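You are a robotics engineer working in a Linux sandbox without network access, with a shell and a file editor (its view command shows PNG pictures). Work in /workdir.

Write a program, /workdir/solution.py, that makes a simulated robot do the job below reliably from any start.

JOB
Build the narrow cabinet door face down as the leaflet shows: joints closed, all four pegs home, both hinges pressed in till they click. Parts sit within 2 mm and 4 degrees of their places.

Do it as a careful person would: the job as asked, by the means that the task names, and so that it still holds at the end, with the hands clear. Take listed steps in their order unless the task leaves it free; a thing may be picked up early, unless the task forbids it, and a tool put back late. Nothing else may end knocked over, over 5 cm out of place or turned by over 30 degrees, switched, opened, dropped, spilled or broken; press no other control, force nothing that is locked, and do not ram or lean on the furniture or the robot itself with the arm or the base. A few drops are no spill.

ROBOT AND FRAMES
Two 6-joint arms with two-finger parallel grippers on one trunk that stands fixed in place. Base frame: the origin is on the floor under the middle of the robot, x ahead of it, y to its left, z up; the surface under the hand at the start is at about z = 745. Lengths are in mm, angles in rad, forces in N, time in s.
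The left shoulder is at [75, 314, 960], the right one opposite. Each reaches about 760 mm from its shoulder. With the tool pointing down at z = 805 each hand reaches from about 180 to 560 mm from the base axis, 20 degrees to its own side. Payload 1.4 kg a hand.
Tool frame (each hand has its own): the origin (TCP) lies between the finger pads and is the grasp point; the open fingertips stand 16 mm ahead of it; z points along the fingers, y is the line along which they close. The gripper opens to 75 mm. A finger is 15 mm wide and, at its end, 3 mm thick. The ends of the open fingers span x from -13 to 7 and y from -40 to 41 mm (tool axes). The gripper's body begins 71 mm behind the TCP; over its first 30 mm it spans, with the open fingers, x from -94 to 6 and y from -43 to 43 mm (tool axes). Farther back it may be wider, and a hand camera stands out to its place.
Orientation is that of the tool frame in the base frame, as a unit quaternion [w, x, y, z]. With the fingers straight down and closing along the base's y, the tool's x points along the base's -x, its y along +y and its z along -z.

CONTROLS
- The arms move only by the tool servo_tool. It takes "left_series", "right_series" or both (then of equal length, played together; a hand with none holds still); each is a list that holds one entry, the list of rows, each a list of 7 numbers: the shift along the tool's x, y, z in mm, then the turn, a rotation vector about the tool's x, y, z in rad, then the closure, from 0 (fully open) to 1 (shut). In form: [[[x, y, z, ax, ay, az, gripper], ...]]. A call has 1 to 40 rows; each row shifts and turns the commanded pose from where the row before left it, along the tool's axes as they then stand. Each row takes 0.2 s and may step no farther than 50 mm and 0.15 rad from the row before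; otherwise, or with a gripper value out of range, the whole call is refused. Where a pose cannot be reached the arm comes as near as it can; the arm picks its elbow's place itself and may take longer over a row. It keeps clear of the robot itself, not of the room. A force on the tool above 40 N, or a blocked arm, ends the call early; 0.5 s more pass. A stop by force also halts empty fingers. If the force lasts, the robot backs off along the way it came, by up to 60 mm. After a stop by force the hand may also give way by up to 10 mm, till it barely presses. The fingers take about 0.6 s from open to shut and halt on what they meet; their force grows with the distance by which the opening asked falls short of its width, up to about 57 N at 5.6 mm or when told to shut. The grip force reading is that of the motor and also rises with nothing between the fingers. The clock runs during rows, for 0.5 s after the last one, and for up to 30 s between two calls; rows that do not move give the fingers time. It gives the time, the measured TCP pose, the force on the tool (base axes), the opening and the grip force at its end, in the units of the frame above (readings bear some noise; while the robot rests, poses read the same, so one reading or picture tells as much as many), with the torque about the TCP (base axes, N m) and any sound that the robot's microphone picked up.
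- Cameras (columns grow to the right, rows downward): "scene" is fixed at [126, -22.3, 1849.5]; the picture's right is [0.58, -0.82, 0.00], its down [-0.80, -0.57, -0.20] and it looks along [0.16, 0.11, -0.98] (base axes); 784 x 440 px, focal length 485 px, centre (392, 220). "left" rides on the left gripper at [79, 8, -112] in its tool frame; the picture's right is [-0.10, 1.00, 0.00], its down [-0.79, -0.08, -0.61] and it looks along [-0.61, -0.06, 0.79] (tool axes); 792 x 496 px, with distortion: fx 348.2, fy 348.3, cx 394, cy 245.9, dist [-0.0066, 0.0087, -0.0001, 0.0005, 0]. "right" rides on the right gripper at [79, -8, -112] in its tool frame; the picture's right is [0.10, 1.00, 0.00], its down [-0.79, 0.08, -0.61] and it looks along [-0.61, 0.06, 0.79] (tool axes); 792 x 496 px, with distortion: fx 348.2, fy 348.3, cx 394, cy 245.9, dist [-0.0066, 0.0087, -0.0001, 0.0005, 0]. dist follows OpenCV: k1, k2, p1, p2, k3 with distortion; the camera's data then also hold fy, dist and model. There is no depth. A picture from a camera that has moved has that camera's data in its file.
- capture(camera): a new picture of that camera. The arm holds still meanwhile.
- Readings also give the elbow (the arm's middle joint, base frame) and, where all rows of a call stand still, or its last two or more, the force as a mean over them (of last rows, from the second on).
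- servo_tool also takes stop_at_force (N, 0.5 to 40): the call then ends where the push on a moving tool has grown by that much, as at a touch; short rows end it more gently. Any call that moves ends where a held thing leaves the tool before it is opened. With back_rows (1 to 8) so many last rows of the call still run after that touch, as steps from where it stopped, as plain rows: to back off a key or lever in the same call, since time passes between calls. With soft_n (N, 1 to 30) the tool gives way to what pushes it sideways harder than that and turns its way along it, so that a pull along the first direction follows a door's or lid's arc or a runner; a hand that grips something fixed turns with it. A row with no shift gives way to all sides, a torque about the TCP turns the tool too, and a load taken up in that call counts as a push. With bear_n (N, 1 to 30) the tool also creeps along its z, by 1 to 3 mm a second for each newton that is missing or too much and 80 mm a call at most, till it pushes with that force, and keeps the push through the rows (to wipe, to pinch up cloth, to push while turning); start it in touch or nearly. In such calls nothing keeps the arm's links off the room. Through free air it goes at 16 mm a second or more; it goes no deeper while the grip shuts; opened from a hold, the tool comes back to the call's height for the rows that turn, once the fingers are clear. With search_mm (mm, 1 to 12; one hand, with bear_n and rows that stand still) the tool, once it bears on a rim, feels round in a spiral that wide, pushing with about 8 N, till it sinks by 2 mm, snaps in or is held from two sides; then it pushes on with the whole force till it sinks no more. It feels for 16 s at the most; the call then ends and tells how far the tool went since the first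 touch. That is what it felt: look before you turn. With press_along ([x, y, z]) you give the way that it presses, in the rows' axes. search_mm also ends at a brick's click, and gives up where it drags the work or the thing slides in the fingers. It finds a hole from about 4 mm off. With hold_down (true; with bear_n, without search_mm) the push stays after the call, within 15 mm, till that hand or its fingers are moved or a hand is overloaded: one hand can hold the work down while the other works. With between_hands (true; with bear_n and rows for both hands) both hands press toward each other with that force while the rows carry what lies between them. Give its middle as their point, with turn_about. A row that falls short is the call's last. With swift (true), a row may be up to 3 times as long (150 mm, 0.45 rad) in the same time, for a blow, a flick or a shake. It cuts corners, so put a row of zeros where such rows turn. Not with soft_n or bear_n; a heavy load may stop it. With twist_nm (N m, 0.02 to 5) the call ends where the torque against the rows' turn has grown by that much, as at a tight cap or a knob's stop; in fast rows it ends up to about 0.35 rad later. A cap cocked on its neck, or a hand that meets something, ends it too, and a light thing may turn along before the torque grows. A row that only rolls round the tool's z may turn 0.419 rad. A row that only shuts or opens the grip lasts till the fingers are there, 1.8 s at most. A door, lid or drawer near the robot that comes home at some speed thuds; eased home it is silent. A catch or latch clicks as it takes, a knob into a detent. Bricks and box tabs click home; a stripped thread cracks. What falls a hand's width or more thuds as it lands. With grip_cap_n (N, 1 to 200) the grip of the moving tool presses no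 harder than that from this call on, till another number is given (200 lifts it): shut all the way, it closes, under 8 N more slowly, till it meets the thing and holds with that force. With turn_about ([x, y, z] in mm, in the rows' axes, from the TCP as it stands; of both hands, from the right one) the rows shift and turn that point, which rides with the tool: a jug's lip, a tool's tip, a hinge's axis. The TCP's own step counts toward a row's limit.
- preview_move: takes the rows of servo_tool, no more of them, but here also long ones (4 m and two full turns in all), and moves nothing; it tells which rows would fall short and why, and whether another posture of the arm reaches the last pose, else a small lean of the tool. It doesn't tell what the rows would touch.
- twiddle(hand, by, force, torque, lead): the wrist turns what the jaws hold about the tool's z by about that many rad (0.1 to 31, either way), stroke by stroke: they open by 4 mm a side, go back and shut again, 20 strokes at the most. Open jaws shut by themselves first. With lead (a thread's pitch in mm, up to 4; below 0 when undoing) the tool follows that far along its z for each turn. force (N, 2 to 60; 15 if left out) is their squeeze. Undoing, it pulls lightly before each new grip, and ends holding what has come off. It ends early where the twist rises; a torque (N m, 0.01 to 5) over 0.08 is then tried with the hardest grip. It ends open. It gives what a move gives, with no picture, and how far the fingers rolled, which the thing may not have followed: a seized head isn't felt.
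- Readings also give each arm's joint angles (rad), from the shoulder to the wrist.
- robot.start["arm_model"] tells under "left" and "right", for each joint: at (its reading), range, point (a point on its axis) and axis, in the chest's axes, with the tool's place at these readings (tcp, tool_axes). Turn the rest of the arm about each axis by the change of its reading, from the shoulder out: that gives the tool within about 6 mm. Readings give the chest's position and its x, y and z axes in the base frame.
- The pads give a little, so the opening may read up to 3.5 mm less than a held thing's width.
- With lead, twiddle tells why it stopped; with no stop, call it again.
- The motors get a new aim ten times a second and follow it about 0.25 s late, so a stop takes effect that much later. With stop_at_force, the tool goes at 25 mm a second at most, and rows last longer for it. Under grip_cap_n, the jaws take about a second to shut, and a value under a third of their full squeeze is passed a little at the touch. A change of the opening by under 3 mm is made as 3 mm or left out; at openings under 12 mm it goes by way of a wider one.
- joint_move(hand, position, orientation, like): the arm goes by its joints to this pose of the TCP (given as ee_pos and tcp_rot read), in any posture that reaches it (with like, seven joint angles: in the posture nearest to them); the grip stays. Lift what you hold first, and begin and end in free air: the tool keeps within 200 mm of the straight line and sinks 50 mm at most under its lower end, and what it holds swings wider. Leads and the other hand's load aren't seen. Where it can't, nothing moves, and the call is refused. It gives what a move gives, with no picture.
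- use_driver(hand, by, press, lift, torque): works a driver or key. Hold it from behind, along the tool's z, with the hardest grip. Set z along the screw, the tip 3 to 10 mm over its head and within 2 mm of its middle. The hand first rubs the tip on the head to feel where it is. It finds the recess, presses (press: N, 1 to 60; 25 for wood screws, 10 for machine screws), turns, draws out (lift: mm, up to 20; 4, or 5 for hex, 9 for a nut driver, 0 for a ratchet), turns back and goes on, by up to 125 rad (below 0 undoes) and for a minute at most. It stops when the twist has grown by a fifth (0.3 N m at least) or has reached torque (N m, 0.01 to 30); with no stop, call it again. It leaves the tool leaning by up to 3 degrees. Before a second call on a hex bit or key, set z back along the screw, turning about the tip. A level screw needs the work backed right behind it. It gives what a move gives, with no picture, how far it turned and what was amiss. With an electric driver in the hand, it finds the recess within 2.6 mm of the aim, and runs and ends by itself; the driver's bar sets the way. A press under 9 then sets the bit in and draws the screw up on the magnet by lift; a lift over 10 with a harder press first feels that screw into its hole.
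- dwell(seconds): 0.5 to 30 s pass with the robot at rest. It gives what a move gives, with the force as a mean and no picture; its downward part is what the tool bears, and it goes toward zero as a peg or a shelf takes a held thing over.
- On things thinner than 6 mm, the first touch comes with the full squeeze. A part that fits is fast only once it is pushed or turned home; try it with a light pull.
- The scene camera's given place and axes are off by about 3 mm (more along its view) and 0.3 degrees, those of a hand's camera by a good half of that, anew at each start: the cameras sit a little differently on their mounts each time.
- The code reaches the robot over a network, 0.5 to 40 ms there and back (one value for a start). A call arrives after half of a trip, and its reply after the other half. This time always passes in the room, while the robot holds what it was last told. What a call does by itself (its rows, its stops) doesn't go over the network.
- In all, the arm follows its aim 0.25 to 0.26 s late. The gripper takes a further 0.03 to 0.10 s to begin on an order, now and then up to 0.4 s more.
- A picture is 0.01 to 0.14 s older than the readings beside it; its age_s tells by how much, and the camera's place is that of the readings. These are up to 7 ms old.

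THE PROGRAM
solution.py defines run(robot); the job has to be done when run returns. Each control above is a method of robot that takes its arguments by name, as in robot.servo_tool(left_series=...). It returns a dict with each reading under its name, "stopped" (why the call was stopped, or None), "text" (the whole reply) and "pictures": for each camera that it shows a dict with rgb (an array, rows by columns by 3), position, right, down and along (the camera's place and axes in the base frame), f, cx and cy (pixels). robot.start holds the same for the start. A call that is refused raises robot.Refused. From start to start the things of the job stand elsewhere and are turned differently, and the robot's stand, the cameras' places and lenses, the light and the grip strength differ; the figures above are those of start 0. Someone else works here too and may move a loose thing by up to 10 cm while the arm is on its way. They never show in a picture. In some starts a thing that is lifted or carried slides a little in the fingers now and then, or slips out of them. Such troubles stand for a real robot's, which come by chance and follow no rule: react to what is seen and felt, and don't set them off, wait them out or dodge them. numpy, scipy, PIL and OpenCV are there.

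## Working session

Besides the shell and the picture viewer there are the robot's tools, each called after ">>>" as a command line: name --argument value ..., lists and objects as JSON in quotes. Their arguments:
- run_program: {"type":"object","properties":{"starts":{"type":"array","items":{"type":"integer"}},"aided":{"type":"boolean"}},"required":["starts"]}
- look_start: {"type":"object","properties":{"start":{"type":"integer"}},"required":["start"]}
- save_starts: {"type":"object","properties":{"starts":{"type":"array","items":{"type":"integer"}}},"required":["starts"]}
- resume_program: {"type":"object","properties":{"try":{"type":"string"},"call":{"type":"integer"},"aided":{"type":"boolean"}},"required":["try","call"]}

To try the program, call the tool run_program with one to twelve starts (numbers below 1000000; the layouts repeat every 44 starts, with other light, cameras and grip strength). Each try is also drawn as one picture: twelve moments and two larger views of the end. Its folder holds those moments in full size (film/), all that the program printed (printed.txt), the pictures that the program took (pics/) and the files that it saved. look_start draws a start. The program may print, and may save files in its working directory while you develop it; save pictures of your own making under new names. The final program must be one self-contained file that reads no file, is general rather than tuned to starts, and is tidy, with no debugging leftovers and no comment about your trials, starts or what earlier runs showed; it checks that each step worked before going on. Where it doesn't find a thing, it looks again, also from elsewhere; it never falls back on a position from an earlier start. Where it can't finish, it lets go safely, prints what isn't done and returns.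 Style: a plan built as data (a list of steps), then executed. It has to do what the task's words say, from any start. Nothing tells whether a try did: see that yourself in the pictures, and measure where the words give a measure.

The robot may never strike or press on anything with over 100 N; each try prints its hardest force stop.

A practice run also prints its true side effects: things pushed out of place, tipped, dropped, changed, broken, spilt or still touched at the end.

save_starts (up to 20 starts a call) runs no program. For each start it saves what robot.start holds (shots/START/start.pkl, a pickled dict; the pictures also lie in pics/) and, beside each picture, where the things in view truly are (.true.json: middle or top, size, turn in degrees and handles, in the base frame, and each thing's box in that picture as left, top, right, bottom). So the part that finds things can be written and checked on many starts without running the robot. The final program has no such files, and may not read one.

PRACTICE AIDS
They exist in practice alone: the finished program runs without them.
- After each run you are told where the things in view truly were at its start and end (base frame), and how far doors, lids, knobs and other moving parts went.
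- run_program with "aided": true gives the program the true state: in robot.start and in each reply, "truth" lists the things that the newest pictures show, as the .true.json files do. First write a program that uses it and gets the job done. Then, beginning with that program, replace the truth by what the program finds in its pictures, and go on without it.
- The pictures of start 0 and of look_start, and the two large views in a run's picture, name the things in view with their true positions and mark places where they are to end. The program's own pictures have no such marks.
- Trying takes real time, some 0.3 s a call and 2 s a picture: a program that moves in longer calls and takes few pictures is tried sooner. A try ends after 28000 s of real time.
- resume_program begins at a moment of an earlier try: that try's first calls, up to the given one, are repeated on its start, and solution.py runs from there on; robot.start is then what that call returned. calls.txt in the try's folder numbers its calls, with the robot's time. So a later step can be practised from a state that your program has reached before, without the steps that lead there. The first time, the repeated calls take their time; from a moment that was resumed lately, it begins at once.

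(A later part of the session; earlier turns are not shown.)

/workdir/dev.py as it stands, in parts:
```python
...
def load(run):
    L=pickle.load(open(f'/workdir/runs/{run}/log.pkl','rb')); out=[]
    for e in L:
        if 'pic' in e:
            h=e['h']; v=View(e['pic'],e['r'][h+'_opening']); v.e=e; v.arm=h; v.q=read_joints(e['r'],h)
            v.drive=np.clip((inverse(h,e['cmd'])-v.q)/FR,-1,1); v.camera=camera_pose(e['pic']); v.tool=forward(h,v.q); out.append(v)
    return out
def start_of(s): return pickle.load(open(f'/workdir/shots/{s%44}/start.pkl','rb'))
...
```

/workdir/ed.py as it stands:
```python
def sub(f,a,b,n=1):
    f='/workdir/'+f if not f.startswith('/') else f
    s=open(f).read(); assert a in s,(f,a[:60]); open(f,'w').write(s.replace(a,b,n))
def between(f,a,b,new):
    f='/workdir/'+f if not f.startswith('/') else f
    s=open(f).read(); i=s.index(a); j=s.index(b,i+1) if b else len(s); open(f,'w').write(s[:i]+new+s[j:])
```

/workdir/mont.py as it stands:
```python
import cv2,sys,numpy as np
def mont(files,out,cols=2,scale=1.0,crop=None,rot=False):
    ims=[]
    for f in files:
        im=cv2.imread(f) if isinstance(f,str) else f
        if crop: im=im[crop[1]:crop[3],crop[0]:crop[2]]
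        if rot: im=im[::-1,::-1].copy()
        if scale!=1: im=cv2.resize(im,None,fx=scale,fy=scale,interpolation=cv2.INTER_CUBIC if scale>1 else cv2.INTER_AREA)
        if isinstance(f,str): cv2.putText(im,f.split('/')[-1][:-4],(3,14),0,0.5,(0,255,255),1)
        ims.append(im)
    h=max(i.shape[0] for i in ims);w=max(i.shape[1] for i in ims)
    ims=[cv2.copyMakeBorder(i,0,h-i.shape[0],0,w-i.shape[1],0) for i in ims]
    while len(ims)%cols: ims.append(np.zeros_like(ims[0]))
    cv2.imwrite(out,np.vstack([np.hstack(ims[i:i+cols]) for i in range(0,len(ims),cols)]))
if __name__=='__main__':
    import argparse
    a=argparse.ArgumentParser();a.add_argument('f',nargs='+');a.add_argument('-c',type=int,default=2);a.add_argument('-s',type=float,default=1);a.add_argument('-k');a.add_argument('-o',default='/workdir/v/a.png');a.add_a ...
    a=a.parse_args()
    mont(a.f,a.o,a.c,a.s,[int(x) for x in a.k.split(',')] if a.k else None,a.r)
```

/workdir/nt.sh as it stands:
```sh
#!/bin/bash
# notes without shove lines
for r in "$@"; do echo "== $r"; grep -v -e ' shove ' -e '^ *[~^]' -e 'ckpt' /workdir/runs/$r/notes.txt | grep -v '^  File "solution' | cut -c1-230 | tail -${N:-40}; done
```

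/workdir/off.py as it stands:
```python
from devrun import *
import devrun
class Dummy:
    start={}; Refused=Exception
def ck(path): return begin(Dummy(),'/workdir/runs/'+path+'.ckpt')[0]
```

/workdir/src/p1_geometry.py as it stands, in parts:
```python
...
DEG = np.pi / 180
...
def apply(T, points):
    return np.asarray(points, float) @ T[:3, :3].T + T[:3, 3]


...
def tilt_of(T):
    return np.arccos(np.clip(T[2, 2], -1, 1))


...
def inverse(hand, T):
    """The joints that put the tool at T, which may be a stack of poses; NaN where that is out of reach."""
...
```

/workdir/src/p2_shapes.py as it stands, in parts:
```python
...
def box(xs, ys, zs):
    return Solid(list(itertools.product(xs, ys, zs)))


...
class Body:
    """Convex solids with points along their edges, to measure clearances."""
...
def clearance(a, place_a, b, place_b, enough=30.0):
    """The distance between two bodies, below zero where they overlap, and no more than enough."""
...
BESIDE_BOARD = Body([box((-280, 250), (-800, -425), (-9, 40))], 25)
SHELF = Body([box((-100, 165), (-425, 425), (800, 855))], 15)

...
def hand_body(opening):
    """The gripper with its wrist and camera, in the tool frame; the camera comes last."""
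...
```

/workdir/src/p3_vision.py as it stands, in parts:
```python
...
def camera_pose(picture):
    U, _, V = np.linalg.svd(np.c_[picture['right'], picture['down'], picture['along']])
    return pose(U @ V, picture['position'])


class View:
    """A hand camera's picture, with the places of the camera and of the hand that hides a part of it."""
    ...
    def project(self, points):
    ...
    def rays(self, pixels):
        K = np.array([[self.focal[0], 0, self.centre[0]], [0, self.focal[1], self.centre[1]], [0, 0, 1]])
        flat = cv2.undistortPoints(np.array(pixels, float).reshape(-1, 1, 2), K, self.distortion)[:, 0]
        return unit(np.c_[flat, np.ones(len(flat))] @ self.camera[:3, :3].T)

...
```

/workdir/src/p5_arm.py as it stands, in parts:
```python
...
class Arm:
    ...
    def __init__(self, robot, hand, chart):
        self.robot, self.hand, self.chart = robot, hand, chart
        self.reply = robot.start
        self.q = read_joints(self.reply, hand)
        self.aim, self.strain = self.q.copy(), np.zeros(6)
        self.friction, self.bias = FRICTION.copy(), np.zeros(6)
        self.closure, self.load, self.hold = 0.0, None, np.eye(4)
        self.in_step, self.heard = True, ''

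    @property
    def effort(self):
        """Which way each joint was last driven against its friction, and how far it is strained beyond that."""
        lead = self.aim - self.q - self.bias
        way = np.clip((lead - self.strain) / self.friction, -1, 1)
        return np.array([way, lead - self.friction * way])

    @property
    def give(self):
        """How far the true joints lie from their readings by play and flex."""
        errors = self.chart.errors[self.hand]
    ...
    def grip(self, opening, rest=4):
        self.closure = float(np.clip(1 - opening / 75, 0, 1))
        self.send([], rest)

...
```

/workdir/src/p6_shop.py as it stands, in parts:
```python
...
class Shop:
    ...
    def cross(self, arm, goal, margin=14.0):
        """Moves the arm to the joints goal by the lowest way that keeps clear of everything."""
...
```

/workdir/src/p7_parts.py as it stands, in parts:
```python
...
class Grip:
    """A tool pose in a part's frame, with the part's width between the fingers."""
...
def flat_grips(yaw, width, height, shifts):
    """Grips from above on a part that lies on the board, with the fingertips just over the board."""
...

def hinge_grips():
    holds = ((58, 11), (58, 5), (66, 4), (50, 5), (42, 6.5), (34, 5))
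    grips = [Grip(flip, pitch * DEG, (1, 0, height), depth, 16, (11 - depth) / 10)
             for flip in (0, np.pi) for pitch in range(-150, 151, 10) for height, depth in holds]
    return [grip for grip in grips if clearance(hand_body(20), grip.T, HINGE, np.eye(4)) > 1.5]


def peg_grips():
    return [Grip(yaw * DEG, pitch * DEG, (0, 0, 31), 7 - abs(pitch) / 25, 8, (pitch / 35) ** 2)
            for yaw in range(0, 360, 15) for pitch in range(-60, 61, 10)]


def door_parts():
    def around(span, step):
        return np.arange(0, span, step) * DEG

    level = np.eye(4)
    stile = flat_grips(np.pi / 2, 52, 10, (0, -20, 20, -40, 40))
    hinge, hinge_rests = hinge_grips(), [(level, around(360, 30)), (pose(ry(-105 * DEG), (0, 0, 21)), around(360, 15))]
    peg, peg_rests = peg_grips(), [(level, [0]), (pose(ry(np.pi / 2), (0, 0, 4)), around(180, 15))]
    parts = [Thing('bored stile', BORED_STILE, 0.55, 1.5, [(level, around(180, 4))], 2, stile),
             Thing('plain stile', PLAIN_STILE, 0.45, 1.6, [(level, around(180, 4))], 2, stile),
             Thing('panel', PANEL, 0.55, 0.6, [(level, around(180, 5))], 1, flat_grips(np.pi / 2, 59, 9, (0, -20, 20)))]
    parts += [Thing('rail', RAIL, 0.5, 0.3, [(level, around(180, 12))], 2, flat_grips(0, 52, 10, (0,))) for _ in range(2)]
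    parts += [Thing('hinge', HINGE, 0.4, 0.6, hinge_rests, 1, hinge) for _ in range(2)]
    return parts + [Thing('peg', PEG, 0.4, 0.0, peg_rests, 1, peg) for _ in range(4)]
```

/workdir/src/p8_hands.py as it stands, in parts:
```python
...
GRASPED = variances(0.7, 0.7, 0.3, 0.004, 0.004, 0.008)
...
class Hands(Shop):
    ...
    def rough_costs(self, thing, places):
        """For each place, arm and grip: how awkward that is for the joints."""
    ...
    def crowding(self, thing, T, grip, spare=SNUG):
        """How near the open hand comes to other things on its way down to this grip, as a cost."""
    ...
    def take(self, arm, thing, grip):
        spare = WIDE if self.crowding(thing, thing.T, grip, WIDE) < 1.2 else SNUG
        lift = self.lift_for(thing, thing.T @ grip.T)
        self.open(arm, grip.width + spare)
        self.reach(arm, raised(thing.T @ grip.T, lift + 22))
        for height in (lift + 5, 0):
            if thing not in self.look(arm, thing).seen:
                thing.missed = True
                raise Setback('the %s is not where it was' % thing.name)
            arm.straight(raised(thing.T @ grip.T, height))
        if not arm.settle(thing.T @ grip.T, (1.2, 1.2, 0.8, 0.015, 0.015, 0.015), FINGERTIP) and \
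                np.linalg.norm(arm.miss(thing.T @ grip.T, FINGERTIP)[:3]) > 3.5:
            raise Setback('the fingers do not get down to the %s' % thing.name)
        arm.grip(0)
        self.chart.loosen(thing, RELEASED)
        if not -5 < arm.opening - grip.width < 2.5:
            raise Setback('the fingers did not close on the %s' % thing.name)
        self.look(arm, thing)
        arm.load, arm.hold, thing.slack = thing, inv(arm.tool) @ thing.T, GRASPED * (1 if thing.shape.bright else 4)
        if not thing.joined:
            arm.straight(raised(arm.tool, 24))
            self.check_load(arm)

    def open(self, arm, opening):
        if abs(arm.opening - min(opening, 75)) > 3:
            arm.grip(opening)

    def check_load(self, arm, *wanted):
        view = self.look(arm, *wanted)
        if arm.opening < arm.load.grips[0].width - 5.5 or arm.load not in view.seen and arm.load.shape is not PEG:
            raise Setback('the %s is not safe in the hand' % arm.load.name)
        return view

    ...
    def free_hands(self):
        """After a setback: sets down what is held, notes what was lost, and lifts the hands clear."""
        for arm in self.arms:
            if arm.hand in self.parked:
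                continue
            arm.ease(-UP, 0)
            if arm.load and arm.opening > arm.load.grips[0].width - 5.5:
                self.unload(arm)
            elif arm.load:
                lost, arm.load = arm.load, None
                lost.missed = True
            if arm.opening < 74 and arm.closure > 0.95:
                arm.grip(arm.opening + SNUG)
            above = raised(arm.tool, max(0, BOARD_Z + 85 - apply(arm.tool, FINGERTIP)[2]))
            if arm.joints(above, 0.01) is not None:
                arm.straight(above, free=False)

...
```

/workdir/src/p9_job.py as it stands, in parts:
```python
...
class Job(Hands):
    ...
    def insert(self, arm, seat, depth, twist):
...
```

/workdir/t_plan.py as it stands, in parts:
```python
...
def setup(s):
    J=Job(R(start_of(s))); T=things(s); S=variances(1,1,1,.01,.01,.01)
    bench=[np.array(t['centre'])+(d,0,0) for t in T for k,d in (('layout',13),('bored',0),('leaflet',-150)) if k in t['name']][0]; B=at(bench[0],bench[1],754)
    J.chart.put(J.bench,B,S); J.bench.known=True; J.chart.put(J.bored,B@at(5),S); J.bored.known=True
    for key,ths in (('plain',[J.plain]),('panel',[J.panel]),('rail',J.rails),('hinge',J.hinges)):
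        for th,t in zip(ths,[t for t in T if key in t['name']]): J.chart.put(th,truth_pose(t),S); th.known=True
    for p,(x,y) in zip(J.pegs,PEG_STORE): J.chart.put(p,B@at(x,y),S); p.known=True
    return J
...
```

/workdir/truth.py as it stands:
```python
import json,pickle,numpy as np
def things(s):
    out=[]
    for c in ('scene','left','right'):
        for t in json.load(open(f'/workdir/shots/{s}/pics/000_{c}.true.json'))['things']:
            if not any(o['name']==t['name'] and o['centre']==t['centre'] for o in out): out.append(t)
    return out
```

View /workdir/v/a.png

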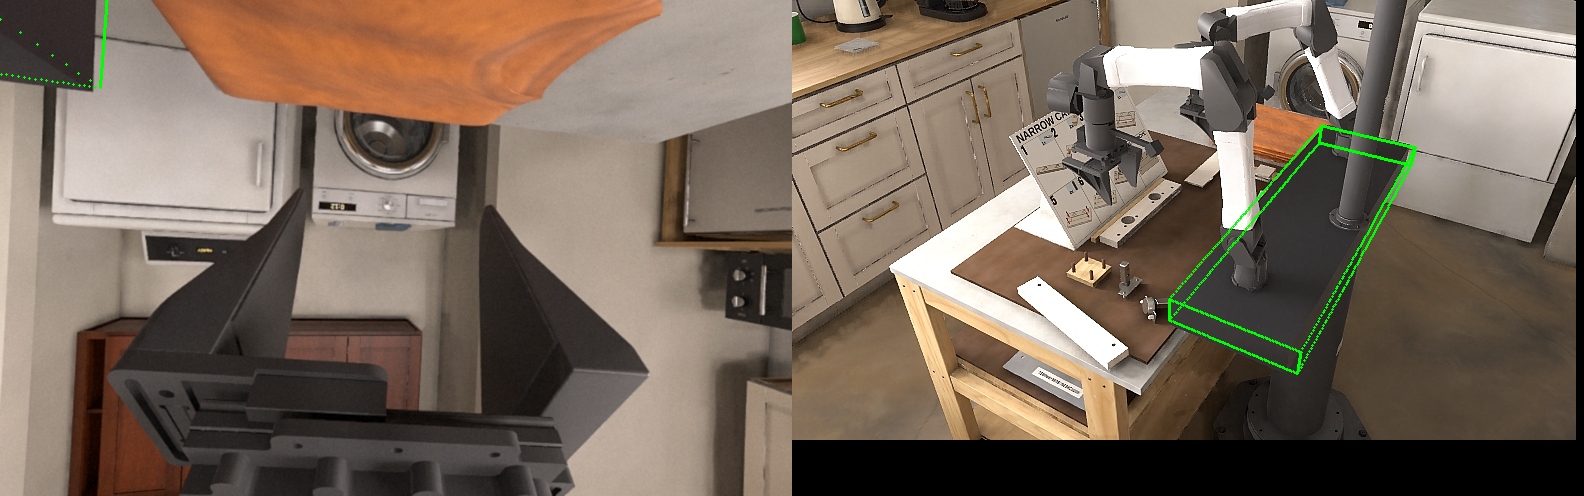

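```bash
cd /workdir; rm -f v/a.png; python3 - <<EOF
import sys,json; sys.path.insert(0,'/workdir/src')
from p9_job import *
from dev import start_of,mont
B=box((-100,160),(-420,420),(805,860))
def ov(pic,rgb,c,sc=4):
    v=View(dict(pic,rgb=rgb),75); v.camera=camera_pose(pic)
    im=cv2.resize((255*(rgb[:,:,::-1]/255.)**.6).astype(np.uint8),None,fx=sc,fy=sc,interpolation=cv2.INTER_CUBIC)
    for a,b,_,_ in B.edges:
        P=np.linspace(a,b,int(np.linalg.norm(a-b)/6)); P=P[(P-v.eye)@v.camera[:3,2]>30]
        for u in v.project(P): cv2.circle(im,(int((u[0]+.5)*sc),int((u[1]+.5)*sc)),1,(0,255,0),-1)
    u=v.project(np.array(c,float))*sc; im=cv2.copyMakeBorder(im,500,500,500,500,0)
    return im[int(u[1])+500-200:int(u[1])+500+200,int(u[0])+500-250:int(u[0])+500+250]
ims=[]
for k in range(44):
    s=start_of(k); p=s['pictures']['scene']; print(k,np.round(p['position']),end='; ')
for k,c in ((1,(100,420,830)),(1,(100,-420,830)),(2,(100,420,830)),(3,(100,-420,830)),(4,(100,420,830)),(0,(100,-420,830))):
    s=start_of(k); ims.append(ov(s['pictures']['scene'],s['pictures']['scene']['rgb'],c))
mont([i if i.shape[:2]==(400,500) else np.zeros((400,500,3),np.uint8) for i in ims],'v/a.png',3)
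EOF
```

```text
0 [ 126.  -22. 1850.]; 1 [-287. 1148. 1638.]; 2 [-319. -870. 2153.]; 3 [ 174. -119. 1812.]; 4 [-261. 1635. 1280.]; 5 [-208.  732. 1378.]; 6 [-183. 1058. 2269.]; 7 [-145. -621. 1943.]; 8 [ 176.  -31. 1819.]; 9 [-249. 1072. 1626.]; 10 [-380. -758. 2194.]; 11 [-694. 1224. 1744.]; 12 [ -86.  831. 1420.]; 13 [ -56.   48. 1805.]; 14 [-888. 1562. 1987.]; 15 [-204. 1464. 1750.]; 16 [-153. -788. 2295.]; 17 [ -78. -795. 1844.]; 18 [  88. -538. 1622.]; 19 [-410. -690. 2260.]; 20 [ 151. -722. 1417.]; 21 [-414. -729. 2263.]; 22 [-106.   34. 2178.]; 23 [-302. 1134. 1586.]; 24 [-126. -570. 2011.]; 25 [ 212. -584. 1532.]; 26 [ 152.  184. 1839.]; 27 [-232. -568. 1974.]; 28 [-199. 1206. 1641.]; 29 [ 100. -650. 1569.]; 30 [-363. -694. 2272.]; 31 [ 101.   -2. 1841.]; 32 [  80.  308. 1876.]; 33 [  24. -271. 2115.]; 34 [  50. -572. 1966.]; 35 [ 156.  310. 1839.]; 36 [ -36.   65. 1816.]; 37 [-446. -769. 2267.]; 38 [ 152.  -39. 1867.]; 39 [ 122.  -89. 1837.]; 40 [ 154. -678. 1551.]; 41 [-350.  671. 1852.]; 42 [-273. -638. 2318.]; 43 [ -94. -809. 1888.]; 
```

View /workdir/v/a.png

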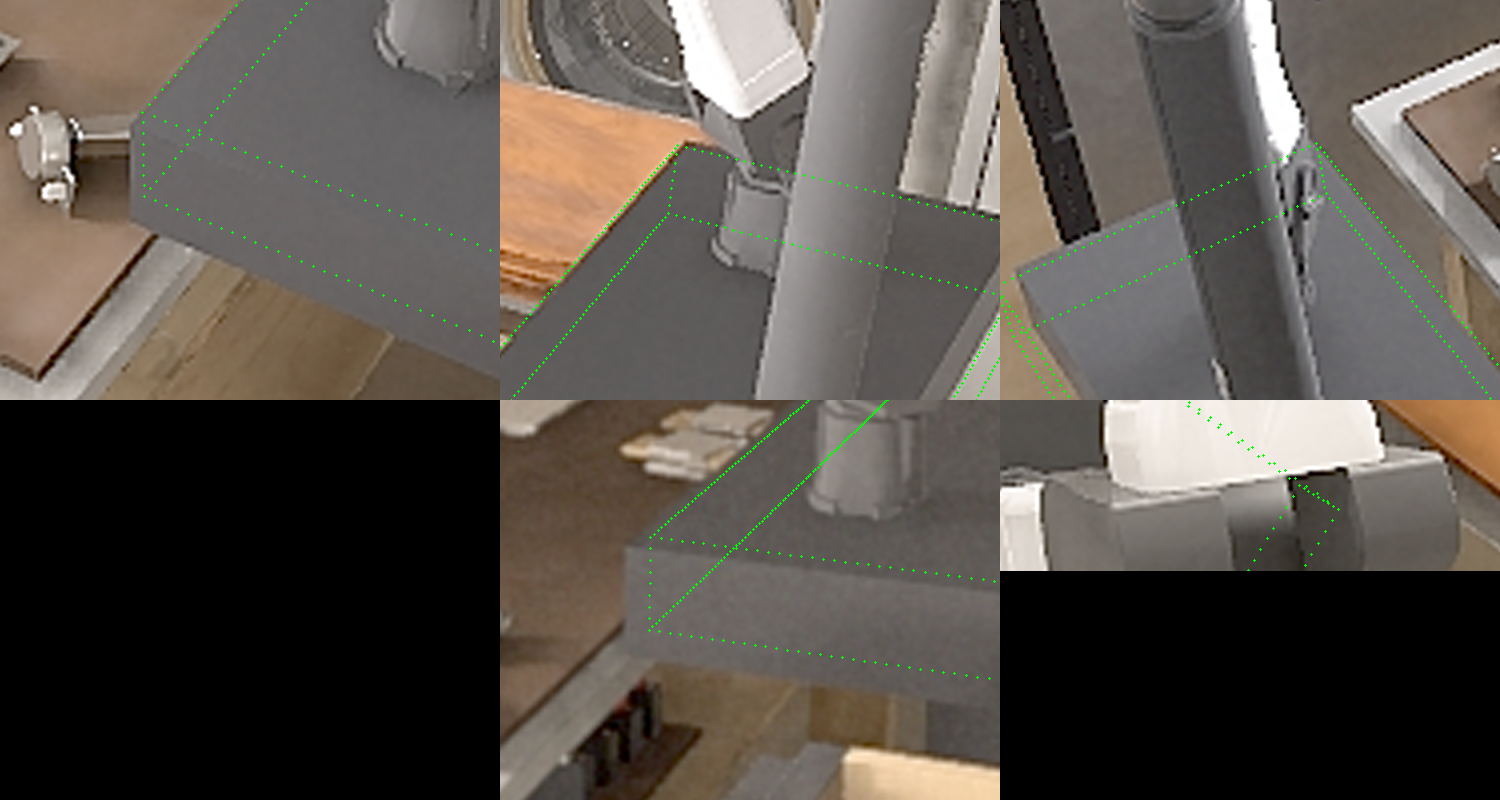

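```bash
cd /workdir; python3 - <<EOF
import sys,json; sys.path.insert(0,'/workdir/src')
from p9_job import *
from dev import start_of,mont
def ray(k,c,px):
    p=start_of(k)['pictures']['scene']; v=View(p,75); v.camera=camera_pose(p)
    u=v.project(np.array(c,float))*4; pix=(np.array([int(u[0])-250+px[0],int(u[1])-200+px[1]])/4-.5); return v.eye,v.rays([pix])[0]
def tri(rs):
    A=sum(np.eye(3)-np.outer(d,d) for e,d in rs); b=sum((np.eye(3)-np.outer(d,d))@e for e,d in rs); X=np.linalg.solve(A,b); return X.round(1),[np.linalg.norm(np.cross(X-e,d)).round(1) for e,d in rs]
c=(100,420,830)
print(tri([ray(1,c,(130,125)),ray(4,c,(126,146)),ray(2,c,(317,143))]))
for k,px in ((1,(131,220)),(4,(126,255))):
    e,d=ray(k,c,px); print([ (e+d*(x-e[1])/d[1]).round(1) for x in (420,425)])
print([start_of(k)['chest position'] for k in range(0,44,4)])
EOF
```

```text
(array([166.1, 427. , 854.6]), [np.float64(2.6), np.float64(5.8), np.float64(3.5)])
[array([167.8, 420. , 785. ]), array([164.7, 425. , 790.9])]
[array([173.8, 420. , 788.2]), array([172. , 425. , 790.2])]
[[0.1, 0.0, 960.0], [0.2, 0.1, 960.0], [0.0, 0.2, 959.9], [0.2, -0.1, 959.9], [-0.1, 0.0, 960.1], [0.0, -0.0, 960.2], [0.0, -0.0, 960.0], [0.1, -0.1, 960.2], [-0.0, 0.2, 960.0], [-0.0, 0.1, 960.0], [-0.0, -0.1, 960.0]]
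```

```bash
cd /workdir; python3 - <<EOF
from ed import sub
sub('src/p2_shapes.py',"SHELF = Body([box((-100, 165), (-425, 425), (800, 855))], 15)","SHELF = Body([box((-100, 175), (-428, 428), (788, 857))], 15)")
sub('src/p7_parts.py',"flat_grips(0, 52, 10, (0,)))","rail)")
sub('src/p7_parts.py',"    hinge, hinge_rests =","""    rail = flat_grips(0, 52, 10, (0,)) + [Grip(yaw, pitch * DEG, (0, 0, 19), 4.5 - abs(pitch) / 12, 48, 6)
                                          for yaw in (np.pi / 2, -np.pi / 2) for pitch in (-20, 0, 20)]
    hinge, hinge_rests =""")
EOF
(python3 t_plan.py 0 1 7 11 22 > /tmp/a.txt &  python3 t_plan.py 23 37 41 42 > /tmp/b.txt; wait); cat /tmp/a.txt /tmp/b.txt
```

```text
0 [501.  46.] l0 r10 r10 lr10 | l10 l29 l19 l10 | FAIL([-250.  205.] t117 y1) l29 8s
1 [451.  96.] rl10 r0 r10 lr10 | l0 l10 l10 l0 | l19 FAIL([-210.  301.] t105 y52) 11s
7 [500. -54.] rl10 r10 r0 lr0 | l10 r40 l29 l10 | l29 llr29 12s
11 [455.  61.] l0 l29 r10 lr10 | l0 l19 l10 l0 | lr50 llr29 18s
22 [501.  96.] l10 r10 r19 l10 | l10 l19 l10 l10 | ll19 FAIL([-232.  273.] t107 y-21) 11s
23 [451.  96.] ll10 rl10 r10 l0 | l0 l10 l10 l0 | lr59 lrl40 17s
37 [460. -47.] r19 r0 r0 lr0 | l10 r29 l29 l0 | lr40 FAIL([-238.  262.] t105 y-71) 12s
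41 [450.  -4.] rl10 rr10 r0 lr0 | l0 l29 l19 l0 | lrl50 FAIL([-208.  303.] t105 y45) 15s
42 [556. 107.] rl10 r19 r29 l0 | l10 l29 l19 l10 | ll19 FAIL([-242.  195.] t113 y1) 10s
```

```bash
cd /workdir; cat > /tmp/t.py <<EOF
import sys; sys.path.insert(0,'/workdir')
from t_plan import *
for s in (0,1,22,37,41,42):
    J=setup(s)
    for h in J.hinges:
        if not h.known or tilt_of(h.T)<1: continue
        c=J.rough_costs(h,[h.T])[0]; n=len(h.grips)
        ok=[k for k in range(2*n) if np.isfinite(c[k])]
        ok2=[k for k in ok if np.isfinite(J.crowding(h,h.T,h.grips[k%n]))]
        print(s,h.T[:3,3],'tilt',tilt_of(h.T)/DEG,'low',apply(h.T,HINGE.corners)[:,2].min().round(1),len(ok),len(ok2),[(k//n,(h.T@h.grips[k%n].T)[:3,2].round(1).tolist()) for k in ok2[:3]])
EOF
python3 /tmp/t.py; python3 - <<EOF
import cv2,json,numpy as np
from mont import mont
ims=[]
for s in (0,1,22,37,41,42,23,7):
    best=None
    for c in ('scene','left','right'):
        for t in json.load(open(f'shots/{s}/pics/000_{c}.true.json'))['things']:
            if 'hinge' in t['name'] and t['tilt']>30 and t['centre'][0]<330 and 'box' in t:
                b=t['box']; a=(b[2]-b[0])*(b[3]-b[1])
                if best is None or a>best[0]: best=(a,c,b,t)
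    if not best: continue
    a,c,b,t=best; im=cv2.imread(f'shots/{s}/pics/000_{c}.png'); cx,cy=(b[0]+b[2])//2,(b[1]+b[3])//2; r=max(b[2]-b[0],b[3]-b[1])
    im=cv2.copyMakeBorder(im,300,300,300,300,0)[cy+300-r:cy+300+r,cx+300-r:cx+300+r]; im=cv2.resize(im,(380,380),interpolation=cv2.INTER_CUBIC)
    cv2.putText(im,f"{s} {c} {t['centre']} {t['tilt']}",(3,16),0,0.5,(0,255,255),1); ims.append(im)
mont(ims,'v/a.png',4)
EOF
```

```text
0 [255.94 250.56 776.61] tilt 117.0 low 739.0 4 0 []
1 [246.36 397.34 775.61] tilt 105.0 low 751.7 11 0 []
22 [274.06 368.69 775.81] tilt 107.0 low 749.5 40 0 []
22 [400.34 388.36 775.61] tilt 105.0 low 751.7 23 17 [(1, [0.6, 0.4, -0.7]), (1, [0.6, 0.4, -0.7]), (1, [0.6, 0.4, -0.7])]
37 [227.3  215.19 775.61] tilt 105.0 low 751.7 52 0 []
37 [366.1  233.9  775.61] tilt 105.0 low 751.7 51 25 [(0, [0.5, 0.3, -0.8]), (0, [0.5, 0.3, -0.8]), (0, [0.4, 0.2, -0.9])]
41 [246.53 298.53 775.61] tilt 105.0 low 751.7 59 0 []
41 [495.35 328.18 775.61] tilt 105.0 low 751.7 17 11 [(1, [0.6, 0.0, -0.8]), (1, [0.4, 0.0, -0.9]), (1, [0.4, 0.0, -0.9])]
42 [454.56 392.35 775.61] tilt 105.0 low 751.7 51 38 [(1, [0.2, 0.7, -0.7]), (1, [0.2, 0.7, -0.7]), (1, [0.2, 0.7, -0.7])]
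42 [319.02 301.58 775.34] tilt 113.0 low 742.1 10 0 []
```

View /workdir/v/a.png

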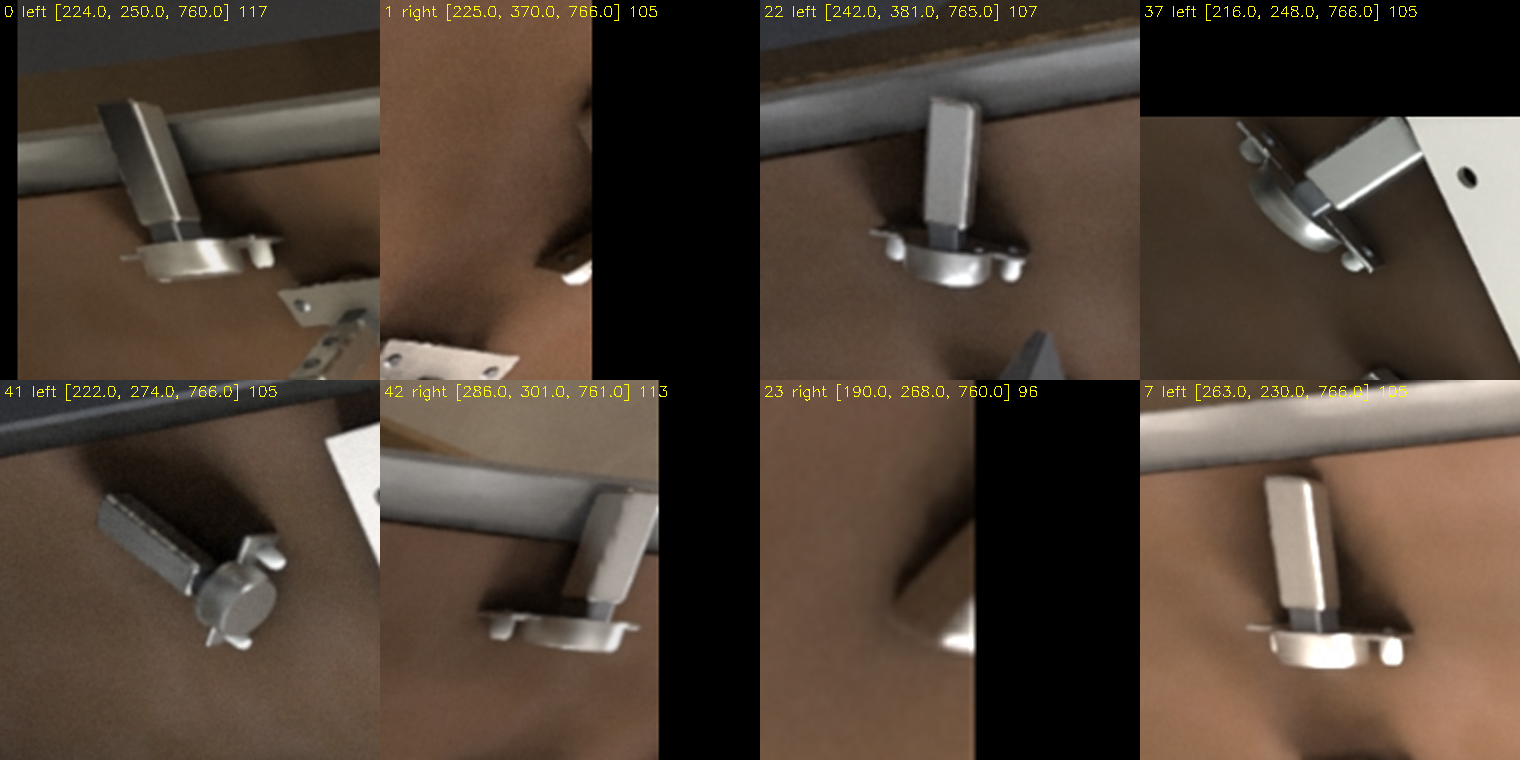

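```bash
cd /workdir; python3 - <<EOF
from ed import sub,between
between('src/p7_parts.py','def hinge_grips','def peg_grips','''def hinge_grips():
    """Grips on the hinge's arm, and across its cup for where the arm cannot be got at."""
    holds = ((58, 11), (58, 5), (66, 4), (50, 5), (42, 6.5), (34, 5))
    grips = [Grip(flip, pitch * DEG, (1, 0, height), depth, 16, (11 - depth) / 10)
             for flip in (0, np.pi) for pitch in range(-150, 151, 10) for height, depth in holds]
    grips += [Grip(flip, pitch * DEG, (0, 0, 3), 3.5, 35, 5) for flip in (0, np.pi) for pitch in range(-130, 131, 10)]
    return [grip for grip in grips if clearance(hand_body(grip.width + 4), grip.T, HINGE, np.eye(4)) > 1.5]


''')
sub('src/p5_arm.py',"self.closure, self.load, self.hold = 0.0, None, np.eye(4)","self.closure, self.load, self.hold, self.width = 0.0, None, np.eye(4), 0.0")
sub('src/p5_arm.py',"""    @property
    def force(self):""","""    @property
    def holds(self):
        """Whether the fingers stand as far apart as they did on the load."""
        return self.load is not None and self.opening > self.width - 2.5

    @property
    def force(self):""")
sub('src/p8_hands.py',"arm.load, arm.hold, thing.slack = thing, inv(arm.tool) @ thing.T, GRASPED * (1 if thing.shape.bright else 4)","""arm.load, arm.hold, arm.width = thing, inv(arm.tool) @ thing.T, arm.opening
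        thing.slack = GRASPED * (1 if thing.shape.bright else 4)""")
sub('src/p8_hands.py',"if arm.opening < arm.load.grips[0].width - 5.5 or arm.load","if not arm.holds or arm.load")
sub('src/p8_hands.py',"if arm.load and arm.opening > arm.load.grips[0].width - 5.5:","if arm.holds:")
EOF
python3 /tmp/t.py; (python3 t_plan.py 0 1 22 > /tmp/a.txt &  python3 t_plan.py 37 41 42 > /tmp/b.txt; wait); cat /tmp/a.txt /tmp/b.txt
```

```text
0 [255.94 250.56 776.61] tilt 117.0 low 739.0 4 0 []
1 [246.36 397.34 775.61] tilt 105.0 low 751.7 11 0 []
22 [274.06 368.69 775.81] tilt 107.0 low 749.5 40 0 []
22 [400.34 388.36 775.61] tilt 105.0 low 751.7 23 17 [(1, [0.6, 0.4, -0.7]), (1, [0.6, 0.4, -0.7]), (1, [0.6, 0.4, -0.7])]
37 [227.3  215.19 775.61] tilt 105.0 low 751.7 52 0 []
37 [366.1  233.9  775.61] tilt 105.0 low 751.7 51 25 [(0, [0.5, 0.3, -0.8]), (0, [0.5, 0.3, -0.8]), (0, [0.4, 0.2, -0.9])]
41 [246.53 298.53 775.61] tilt 105.0 low 751.7 59 0 []
41 [495.35 328.18 775.61] tilt 105.0 low 751.7 17 11 [(1, [0.6, 0.0, -0.8]), (1, [0.4, 0.0, -0.9]), (1, [0.4, 0.0, -0.9])]
42 [454.56 392.35 775.61] tilt 105.0 low 751.7 51 38 [(1, [0.2, 0.7, -0.7]), (1, [0.2, 0.7, -0.7]), (1, [0.2, 0.7, -0.7])]
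42 [319.02 301.58 775.34] tilt 113.0 low 742.1 10 0 []
0 [501.  46.] l0 r10 r10 lr10 | l10 l29 l19 l10 | FAIL([-250.  205.] t117 y1) l29 8s
1 [451.  96.] rl10 r0 r10 lr10 | l0 l10 l10 l0 | l19 FAIL([-210.  301.] t105 y52) 10s
22 [501.  96.] l10 r10 r19 l10 | l10 l19 l10 l10 | ll19 FAIL([-232.  273.] t107 y-21) 10s
37 [460. -47.] r19 r0 r0 lr0 | l10 r29 l29 l0 | lr40 FAIL([-238.  262.] t105 y-71) 11s
41 [450.  -4.] rl10 rr10 r0 lr0 | l0 l29 l19 l0 | lrl50 FAIL([-208.  303.] t105 y45) 13s
42 [556. 107.] rl10 r19 r29 l0 | l10 l29 l19 l10 | ll19 FAIL([-242.  195.] t113 y1) 9s  File "<stdin>", line 14
    def force(self):""","""    @property
                        ^^^^^^^^^^^^^^^^
SyntaxError: invalid syntax. Perhaps you forgot a comma?
```

```bash
cd /workdir; python3 - <<'EOF'
from ed import sub,between
between('src/p7_parts.py','def hinge_grips','def peg_grips','''def hinge_grips():
    """Grips on the hinge's arm, and across its cup for where the arm cannot be got at."""
    holds = ((58, 11), (58, 5), (66, 4), (50, 5), (42, 6.5), (34, 5))
    grips = [Grip(flip, pitch * DEG, (1, 0, height), depth, 16, (11 - depth) / 10)
             for flip in (0, np.pi) for pitch in range(-150, 151, 10) for height, depth in holds]
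    grips += [Grip(flip, pitch * DEG, (0, 0, 3), 3.5, 35, 5) for flip in (0, np.pi) for pitch in range(-130, 131, 10)]
    return [grip for grip in grips if clearance(hand_body(grip.width + 4), grip.T, HINGE, np.eye(4)) > 1.5]


''')
sub('src/p5_arm.py',"self.closure, self.load, self.hold = 0.0, None, np.eye(4)","self.closure, self.load, self.hold, self.width = 0.0, None, np.eye(4), 0.0")
sub('src/p5_arm.py','''    @property
    def force(self):''','''    @property
    def holds(self):
        """Whether the fingers stand as far apart as they did on the load."""
        return self.load is not None and self.opening > self.width - 2.5

    @property
    def force(self):''')
sub('src/p8_hands.py',"arm.load, arm.hold, thing.slack = thing, inv(arm.tool) @ thing.T, GRASPED * (1 if thing.shape.bright else 4)","""arm.load, arm.hold, arm.width = thing, inv(arm.tool) @ thing.T, arm.opening
        thing.slack = GRASPED * (1 if thing.shape.bright else 4)""")
sub('src/p8_hands.py',"if arm.opening < arm.load.grips[0].width - 5.5 or arm.load","if not arm.holds or arm.load")
sub('src/p8_hands.py',"if arm.load and arm.opening > arm.load.grips[0].width - 5.5:","if arm.holds:")
EOF
python3 /tmp/t.py; (python3 t_plan.py 0 1 22 > /tmp/a.txt &  python3 t_plan.py 37 41 42 > /tmp/b.txt; wait); cat /tmp/a.txt /tmp/b.txt
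```

```text
0 [255.94 250.56 776.61] tilt 117.0 low 739.0 4 0 []
1 [246.36 397.34 775.61] tilt 105.0 low 751.7 11 0 []
22 [274.06 368.69 775.81] tilt 107.0 low 749.5 40 0 []
22 [400.34 388.36 775.61] tilt 105.0 low 751.7 23 17 [(1, [0.6, 0.4, -0.7]), (1, [0.6, 0.4, -0.7]), (1, [0.6, 0.4, -0.7])]
37 [227.3  215.19 775.61] tilt 105.0 low 751.7 52 0 []
37 [366.1  233.9  775.61] tilt 105.0 low 751.7 51 25 [(0, [0.5, 0.3, -0.8]), (0, [0.5, 0.3, -0.8]), (0, [0.4, 0.2, -0.9])]
41 [246.53 298.53 775.61] tilt 105.0 low 751.7 59 0 []
41 [495.35 328.18 775.61] tilt 105.0 low 751.7 19 13 [(1, [0.6, 0.0, -0.8]), (1, [0.4, 0.0, -0.9]), (1, [0.4, 0.0, -0.9])]
42 [454.56 392.35 775.61] tilt 105.0 low 751.7 51 38 [(1, [0.2, 0.7, -0.7]), (1, [0.2, 0.7, -0.7]), (1, [0.2, 0.7, -0.7])]
42 [319.02 301.58 775.34] tilt 113.0 low 742.1 10 0 []
0 [501.  46.] l0 r10 r10 lr10 | l10 l29 l19 l10 | FAIL([-250.  205.] t117 y1) l29 9s
1 [451.  96.] rl10 r0 r10 lr10 | l0 l10 l10 l0 | l19 FAIL([-210.  301.] t105 y52) 11s
22 [501.  96.] l10 r10 r19 l10 | l10 l19 l10 l10 | ll19 FAIL([-232.  273.] t107 y-21) 11s
37 [460. -47.] r19 r0 r0 lr0 | l10 r29 l29 l0 | lr40 FAIL([-238.  262.] t105 y-71) 12s
41 [450.  -4.] rl10 rr10 r0 lr0 | l0 l29 l19 l0 | lrl50 FAIL([-208.  303.] t105 y45) 15s
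42 [556. 107.] rl10 r19 r29 l0 | l10 l29 l19 l10 | ll19 FAIL([-242.  195.] t113 y1) 10s
```

```bash
cd /workdir; cat > /tmp/t2.py <<EOF
import sys; sys.path.insert(0,'/workdir')
from t_plan import *
print([(round(np.arctan2(g.T[0,2],-g.T[2,2])/DEG),g.T[1,1].round()) for g in hinge_grips() if g.width>20])
for flip in (0,np.pi):
  print([(p,round(clearance(hand_body(39),Grip(flip,p*DEG,(0,0,3),3.5,35,5).T,HINGE,np.eye(4)),1)) for p in range(-130,131,20)])
J=setup(42); h=[h for h in J.hinges if h.T[0,3]<330][0]
for g in h.grips:
    T=h.T@g.T
    if T[2,2]<-.7 and T[1,1]>0: print(g.width,g.T[:3,3],T[:3,2],inverse('left',T),J.crowding(h,h.T,g))
EOF
python3 /tmp/t2.py
```

```text
[(-120, np.float64(-1.0)), (-110, np.float64(-1.0))]
[(-130, np.float64(-3.0)), (-110, np.float64(-3.0)), (-90, np.float64(-3.4)), (-70, np.float64(-4.3)), (-50, np.float64(-4.0)), (-30, np.float64(-2.3)), (-10, np.float64(-2.6)), (10, np.float64(-1.3)), (30, np.float64(-1.3)), (50, np.float64(-0.7)), (70, np.float64(0.6)), (90, np.float64(1.4)), (110, np.float64(1.0)), (130, np.float64(0.4))]
[(-130, np.float64(1.4)), (-110, np.float64(1.6)), (-90, np.float64(0.6)), (-70, np.float64(-0.4)), (-50, np.float64(-0.5)), (-30, np.float64(-2.1)), (-10, np.float64(-2.9)), (10, np.float64(-2.4)), (30, np.float64(-3.4)), (50, np.float64(-4.2)), (70, np.float64(-4.2)), (90, np.float64(-3.2)), (110, np.float64(-3.0)), (130, np.float64(-2.7))]
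16 [ 4.93  0.   62.41] [ 0.68  0.01 -0.73] [ 0.01  0.31  3.2  -1.12  0.02  0.02] inf
16 [10.93  0.   62.68] [ 0.68  0.01 -0.73] [ 0.01  0.2   3.21 -1.02  0.02  0.02] inf
16 [11.93  0.   70.72] [ 0.68  0.01 -0.73] [ 0.01  0.27  3.24 -1.12  0.02  0.02] inf
16 [10.93  0.   54.68] [ 0.68  0.01 -0.73] [ 0.01  0.14  3.18 -0.93  0.02  0.02] inf
16 [ 9.43  0.   46.61] [ 0.68  0.01 -0.73] [ 0.    0.12  3.15 -0.87  0.02  0.02] inf
16 [10.93  0.   38.68] [ 0.68  0.01 -0.73] [ 0.    0.07  3.12 -0.79  0.01  0.02] inf
16 [ 5.64  0.   61.66] [ 0.54  0.01 -0.84] [ 0.    0.05  3.04 -0.53  0.01  0.02] inf
16 [11.59  0.   60.88] [ 0.54  0.01 -0.84] [ 0.   -0.01  3.04 -0.46  0.01  0.02] inf
16 [12.58  0.   68.75] [ 0.54  0.01 -0.84] [ 0.   -0.02  3.07 -0.48  0.01  0.02] inf
16 [11.59  0.   52.88] [ 0.54  0.01 -0.84] [ 0.   -0.02  3.01 -0.42  0.01  0.02] inf
16 [10.1   0.   45.08] [ 0.54  0.01 -0.84] [ 0.   -0.    2.98 -0.41  0.01  0.02] inf
16 [11.59  0.   36.88] [ 0.54  0.01 -0.84] [ 0.   -0.01  2.94 -0.36  0.01  0.01] inf
16 [ 6.21  0.   60.8 ] [ 0.39  0.01 -0.92] [-0.    0.07  2.87 -0.2   0.01  0.02] inf
16 [11.93  0.   59.  ] [ 0.39  0.01 -0.92] [-0.    0.03  2.86 -0.15  0.01  0.02] inf
16 [12.88  0.   66.7 ] [ 0.39  0.01 -0.92] [ 0.    0.02  2.89 -0.17  0.01  0.02] inf
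16 [11.93  0.   51.  ] [ 0.39  0.01 -0.92] [-0.    0.03  2.83 -0.12  0.01  0.01] inf
16 [10.5   0.   43.45] [ 0.39  0.01 -0.92] [-0.    0.05  2.8  -0.11  0.01  0.01] inf
16 [ 6.61  0.   59.85] [ 0.22  0.   -0.97] [-0.    0.17  2.69  0.06  0.    0.01] inf
16 [11.94  0.   57.09] [ 0.22  0.   -0.97] [-0.    0.14  2.68  0.09  0.    0.01] inf
16 [12.83  0.   64.63] [ 0.22  0.   -0.97] [-0.    0.13  2.71  0.08  0.    0.01] inf
16 [11.94  0.   49.09] [ 0.22  0.   -0.97] [-0.    0.15  2.65  0.12  0.    0.01] inf
16 [11.61  0.   55.2 ] [ 0.05  0.   -1.  ] [-0.01  0.27  2.5   0.31  0.    0.01] inf
16 [12.41  0.   62.59] [ 0.05  0.   -1.  ] [-0.    0.26  2.53  0.29  0.    0.01] inf
```

```bash
cd /workdir; python3 - <<'EOF'
from ed import sub,between
sub('src/p7_parts.py',"(0, 0, 3), 3.5, 35, 5)","(0, 0, 3), 3, 35, 5)")
sub('src/p7_parts.py',"np.eye(4)) > 1.5]","np.eye(4)) > 1.0]")
EOF
python3 /tmp/t.py; (python3 t_plan.py 0 1 22 > /tmp/a.txt &  python3 t_plan.py 37 41 42 > /tmp/b.txt; wait); cat /tmp/a.txt /tmp/b.txt
```

```text
0 [255.94 250.56 776.61] tilt 117.0 low 739.0 9 2 [(1, [0.1, 0.0, -1.0]), (1, [-0.1, -0.0, -1.0])]
1 [246.36 397.34 775.61] tilt 105.0 low 751.7 16 3 [(1, [0.1, 0.1, -1.0]), (1, [-0.1, -0.1, -1.0]), (1, [-0.2, -0.2, -1.0])]
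22 [274.06 368.69 775.81] tilt 107.0 low 749.5 45 3 [(1, [0.1, -0.0, -1.0]), (1, [-0.0, 0.0, -1.0]), (1, [-0.2, 0.1, -1.0])]
22 [400.34 388.36 775.61] tilt 105.0 low 751.7 28 22 [(1, [0.6, 0.4, -0.7]), (1, [0.6, 0.4, -0.7]), (1, [0.6, 0.4, -0.7])]
37 [227.3  215.19 775.61] tilt 105.0 low 751.7 58 3 [(0, [-0.1, 0.4, -0.9]), (1, [-0.0, 0.1, -1.0]), (1, [-0.1, 0.2, -1.0])]
37 [366.1  233.9  775.61] tilt 105.0 low 751.7 56 30 [(0, [0.5, 0.3, -0.8]), (0, [0.5, 0.3, -0.8]), (0, [0.4, 0.2, -0.9])]
41 [246.53 298.53 775.61] tilt 105.0 low 751.7 64 3 [(1, [0.1, 0.1, -1.0]), (1, [-0.1, -0.1, -1.0]), (1, [-0.2, -0.2, -1.0])]
41 [495.35 328.18 775.61] tilt 105.0 low 751.7 21 15 [(1, [0.6, 0.0, -0.8]), (1, [0.4, 0.0, -0.9]), (1, [0.4, 0.0, -0.9])]
42 [454.56 392.35 775.61] tilt 105.0 low 751.7 57 44 [(1, [0.2, 0.7, -0.7]), (1, [0.2, 0.7, -0.7]), (1, [0.2, 0.7, -0.7])]
42 [319.02 301.58 775.34] tilt 113.0 low 742.1 15 3 [(1, [0.2, 0.0, -1.0]), (1, [0.1, 0.0, -1.0]), (1, [-0.1, -0.0, -1.0])]
0 [501.  46.] l0 r10 r10 lr10 | l10 l29 l19 l10 | lrl29 l29 14s
1 [451.  96.] rl10 r0 r10 lr10 | l0 l10 l10 l0 | l19 llr40 17s
22 [501.  96.] l10 r10 r19 l10 | l10 l19 l10 l10 | ll19 llr50 18s
37 [460. -47.] r19 r0 r0 lr0 | l10 r29 l29 l0 | lr40 llr29 17s
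41 [450.  -4.] rl10 rr10 r0 lr0 | l0 l29 l19 l0 | lrl50 lrl50 21s
42 [556. 107.] rl10 r19 r29 l0 | l10 l29 l19 l10 | ll19 lrl50 16s
```

>>> resume_program --try "020_start0" --call 439 --aided true

```text
start 0: the program ran to its end; ended at 713 s after 28 calls; force stops 0; side effects: dr hinge1 on the floor; picture: runs/024_start0/film.png
truly, at the start (base frame, mm): bored stile middle [501.0, 46.0, 763.0], turned -90.0 degrees; plain stile middle [367.0, 427.0, 763.0], turned -6.0 degrees; door rail middle [266.0, -87.0, 763.0], turned -81.0 degrees; door rail middle [310.0, -289.0, 763.0], turned 90.0 degrees; raised door panel middle [455.0, -239.0, 760.0], turned -90.0 degrees; walnut peg middle [451.0, 326.0, 772.0], turned -90.0 degrees; walnut peg middle [451.0, 281.0, 772.0], turned -90.0 degrees; walnut peg middle [501.0, 326.0, 772.0], turned -90.0 degrees; walnut peg middle [501.0, 281.0, 772.0], turned -90.0 degrees; press-in hinge middle [290.0, 304.0, 790.0], turned -90.0 degrees; press-in hinge middle [224.0, 250.0, 760.0], turned -89.0 degrees; door layout board middle [488.0, 46.0, 756.0], turned -90.0 degrees; cabinet door leaflet middle [651.0, 46.0, 887.0], turned -90.0 degrees
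truly, at the end (base frame, mm): bored stile middle [505.0, 45.0, 763.0], turned -90.0 degrees; plain stile middle [405.0, 46.0, 763.0], turned 90.0 degrees; door rail middle [456.0, 170.0, 763.0], turned -90.0 degrees; door rail middle [455.0, -78.0, 763.0], turned 90.0 degrees; raised door panel middle [457.0, 47.0, 760.0], turned -90.0 degrees; walnut peg middle [493.0, -79.0, 775.0], turned -87.0 degrees; walnut peg middle [494.0, 169.0, 775.0], turned -75.0 degrees; press-in hinge middle [291.0, 303.0, 790.0], turned -83.0 degrees; door layout board middle [488.0, 46.0, 756.0], turned -90.0 degrees; folded orange t-shirt middle [404.0, -531.0, 774.0], turned -89.0 degrees; folded orange t-shirt middle [412.0, -528.0, 754.0], turned -91.0 degrees; cabinet door leaflet middle [651.0, 46.0, 887.0], turned -90.0 degrees
```

```bash
cd /workdir; ./nt.sh 024_start0; python3 show.py 024_start0 -l 0 999; tail -32 runs/024_start0/calls.txt | cut -c1-200
```

```text
== 024_start0
[439] STEP left hinge
[458] SETBACK left hinge: the hinge is not safe in the hand
[467] Traceback (most recent call last):
  File "/workdir/src/p9_job.py", line 270, in carry_out
    do(self, *args)
  File "/workdir/src/p9_job.py", line 225, in fit_hinge
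    arm, _ = self.fetch(self.nearest(self.hinges, seat), [[seat.moved(z=16), seat]])
  File "/workdir/src/p8_hands.py", line 193, in fetch
    self.take(arm, thing, grip)
  File "/workdir/src/p8_hands.py", line 136, in take
    self.check_load(arm)
  File "/workdir/src/p8_hands.py", line 145, in check_load
    raise Setback('the %s is not safe in the hand' % arm.load.name)
p1_geometry.Setback: the hinge is not safe in the hand

During handling of the above exception, another exception occurred:

Traceback (most recent call last):
  File "/workdir/src/p9_job.py", line 273, in carry_out
    self.free_hands()
  File "/workdir/src/p8_hands.py", line 228, in free_hands
    self.unload(arm)
  File "/workdir/src/p8_hands.py", line 218, in unload
    return self.set_down(arm, place, place)
  File "/workdir/src/p8_hands.py", line 187, in set_down
    raise Setback('the %s did not stay where it was put' % thing.name)
p1_geometry.Setback: the hinge did not stay where it was put

444 l pla:0.65 hin:0.47 hin:0.57 ben:0.93
446 l pla:0.62 hin:0.48 hin:0.48 ben:0.92
456 l bor:0.72 pla:0.79 ben:0.73
458 l bor:0.76 pla:0.78 *hin:- ben:0.76
461 l pla:0.75 *hin:0.51 ben:0.86
467 l ben:0.64
436 666.2 s capture
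437 668.0 s servo_tool
438 669.9 s servo_tool
439 670.0 s capture
440 674.6 s servo_tool
441 680.2 s servo_tool
442 680.9 s joint_move
443 684.5 s servo_tool
444 684.5 s capture
445 686.2 s servo_tool
446 686.2 s capture
447 688.2 s servo_tool
448 689.3 s servo_tool
449 690.8 s servo_tool
450 692.3 s servo_tool
451 693.5 s servo_tool
452 694.8 s servo_tool
453 695.9 s servo_tool
454 697.6 s servo_tool
455 699.2 s servo_tool
456 699.2 s capture
457 701.3 s servo_tool
458 701.3 s capture
459 702.7 s servo_tool
460 704.7 s servo_tool
461 704.7 s capture
462 706.5 s servo_tool
463 708.1 s servo_tool
464 709.2 s servo_tool
465 710.7 s servo_tool
466 712.6 s servo_tool
467 712.7 s capture
```

```bash
cd /workdir; rm -f v/a.png; python3 show.py 024_start0 444 446 456 458 461 467 -s 2.2 -k 270,90,510,300 -c 3
```

```text
(no output)
```

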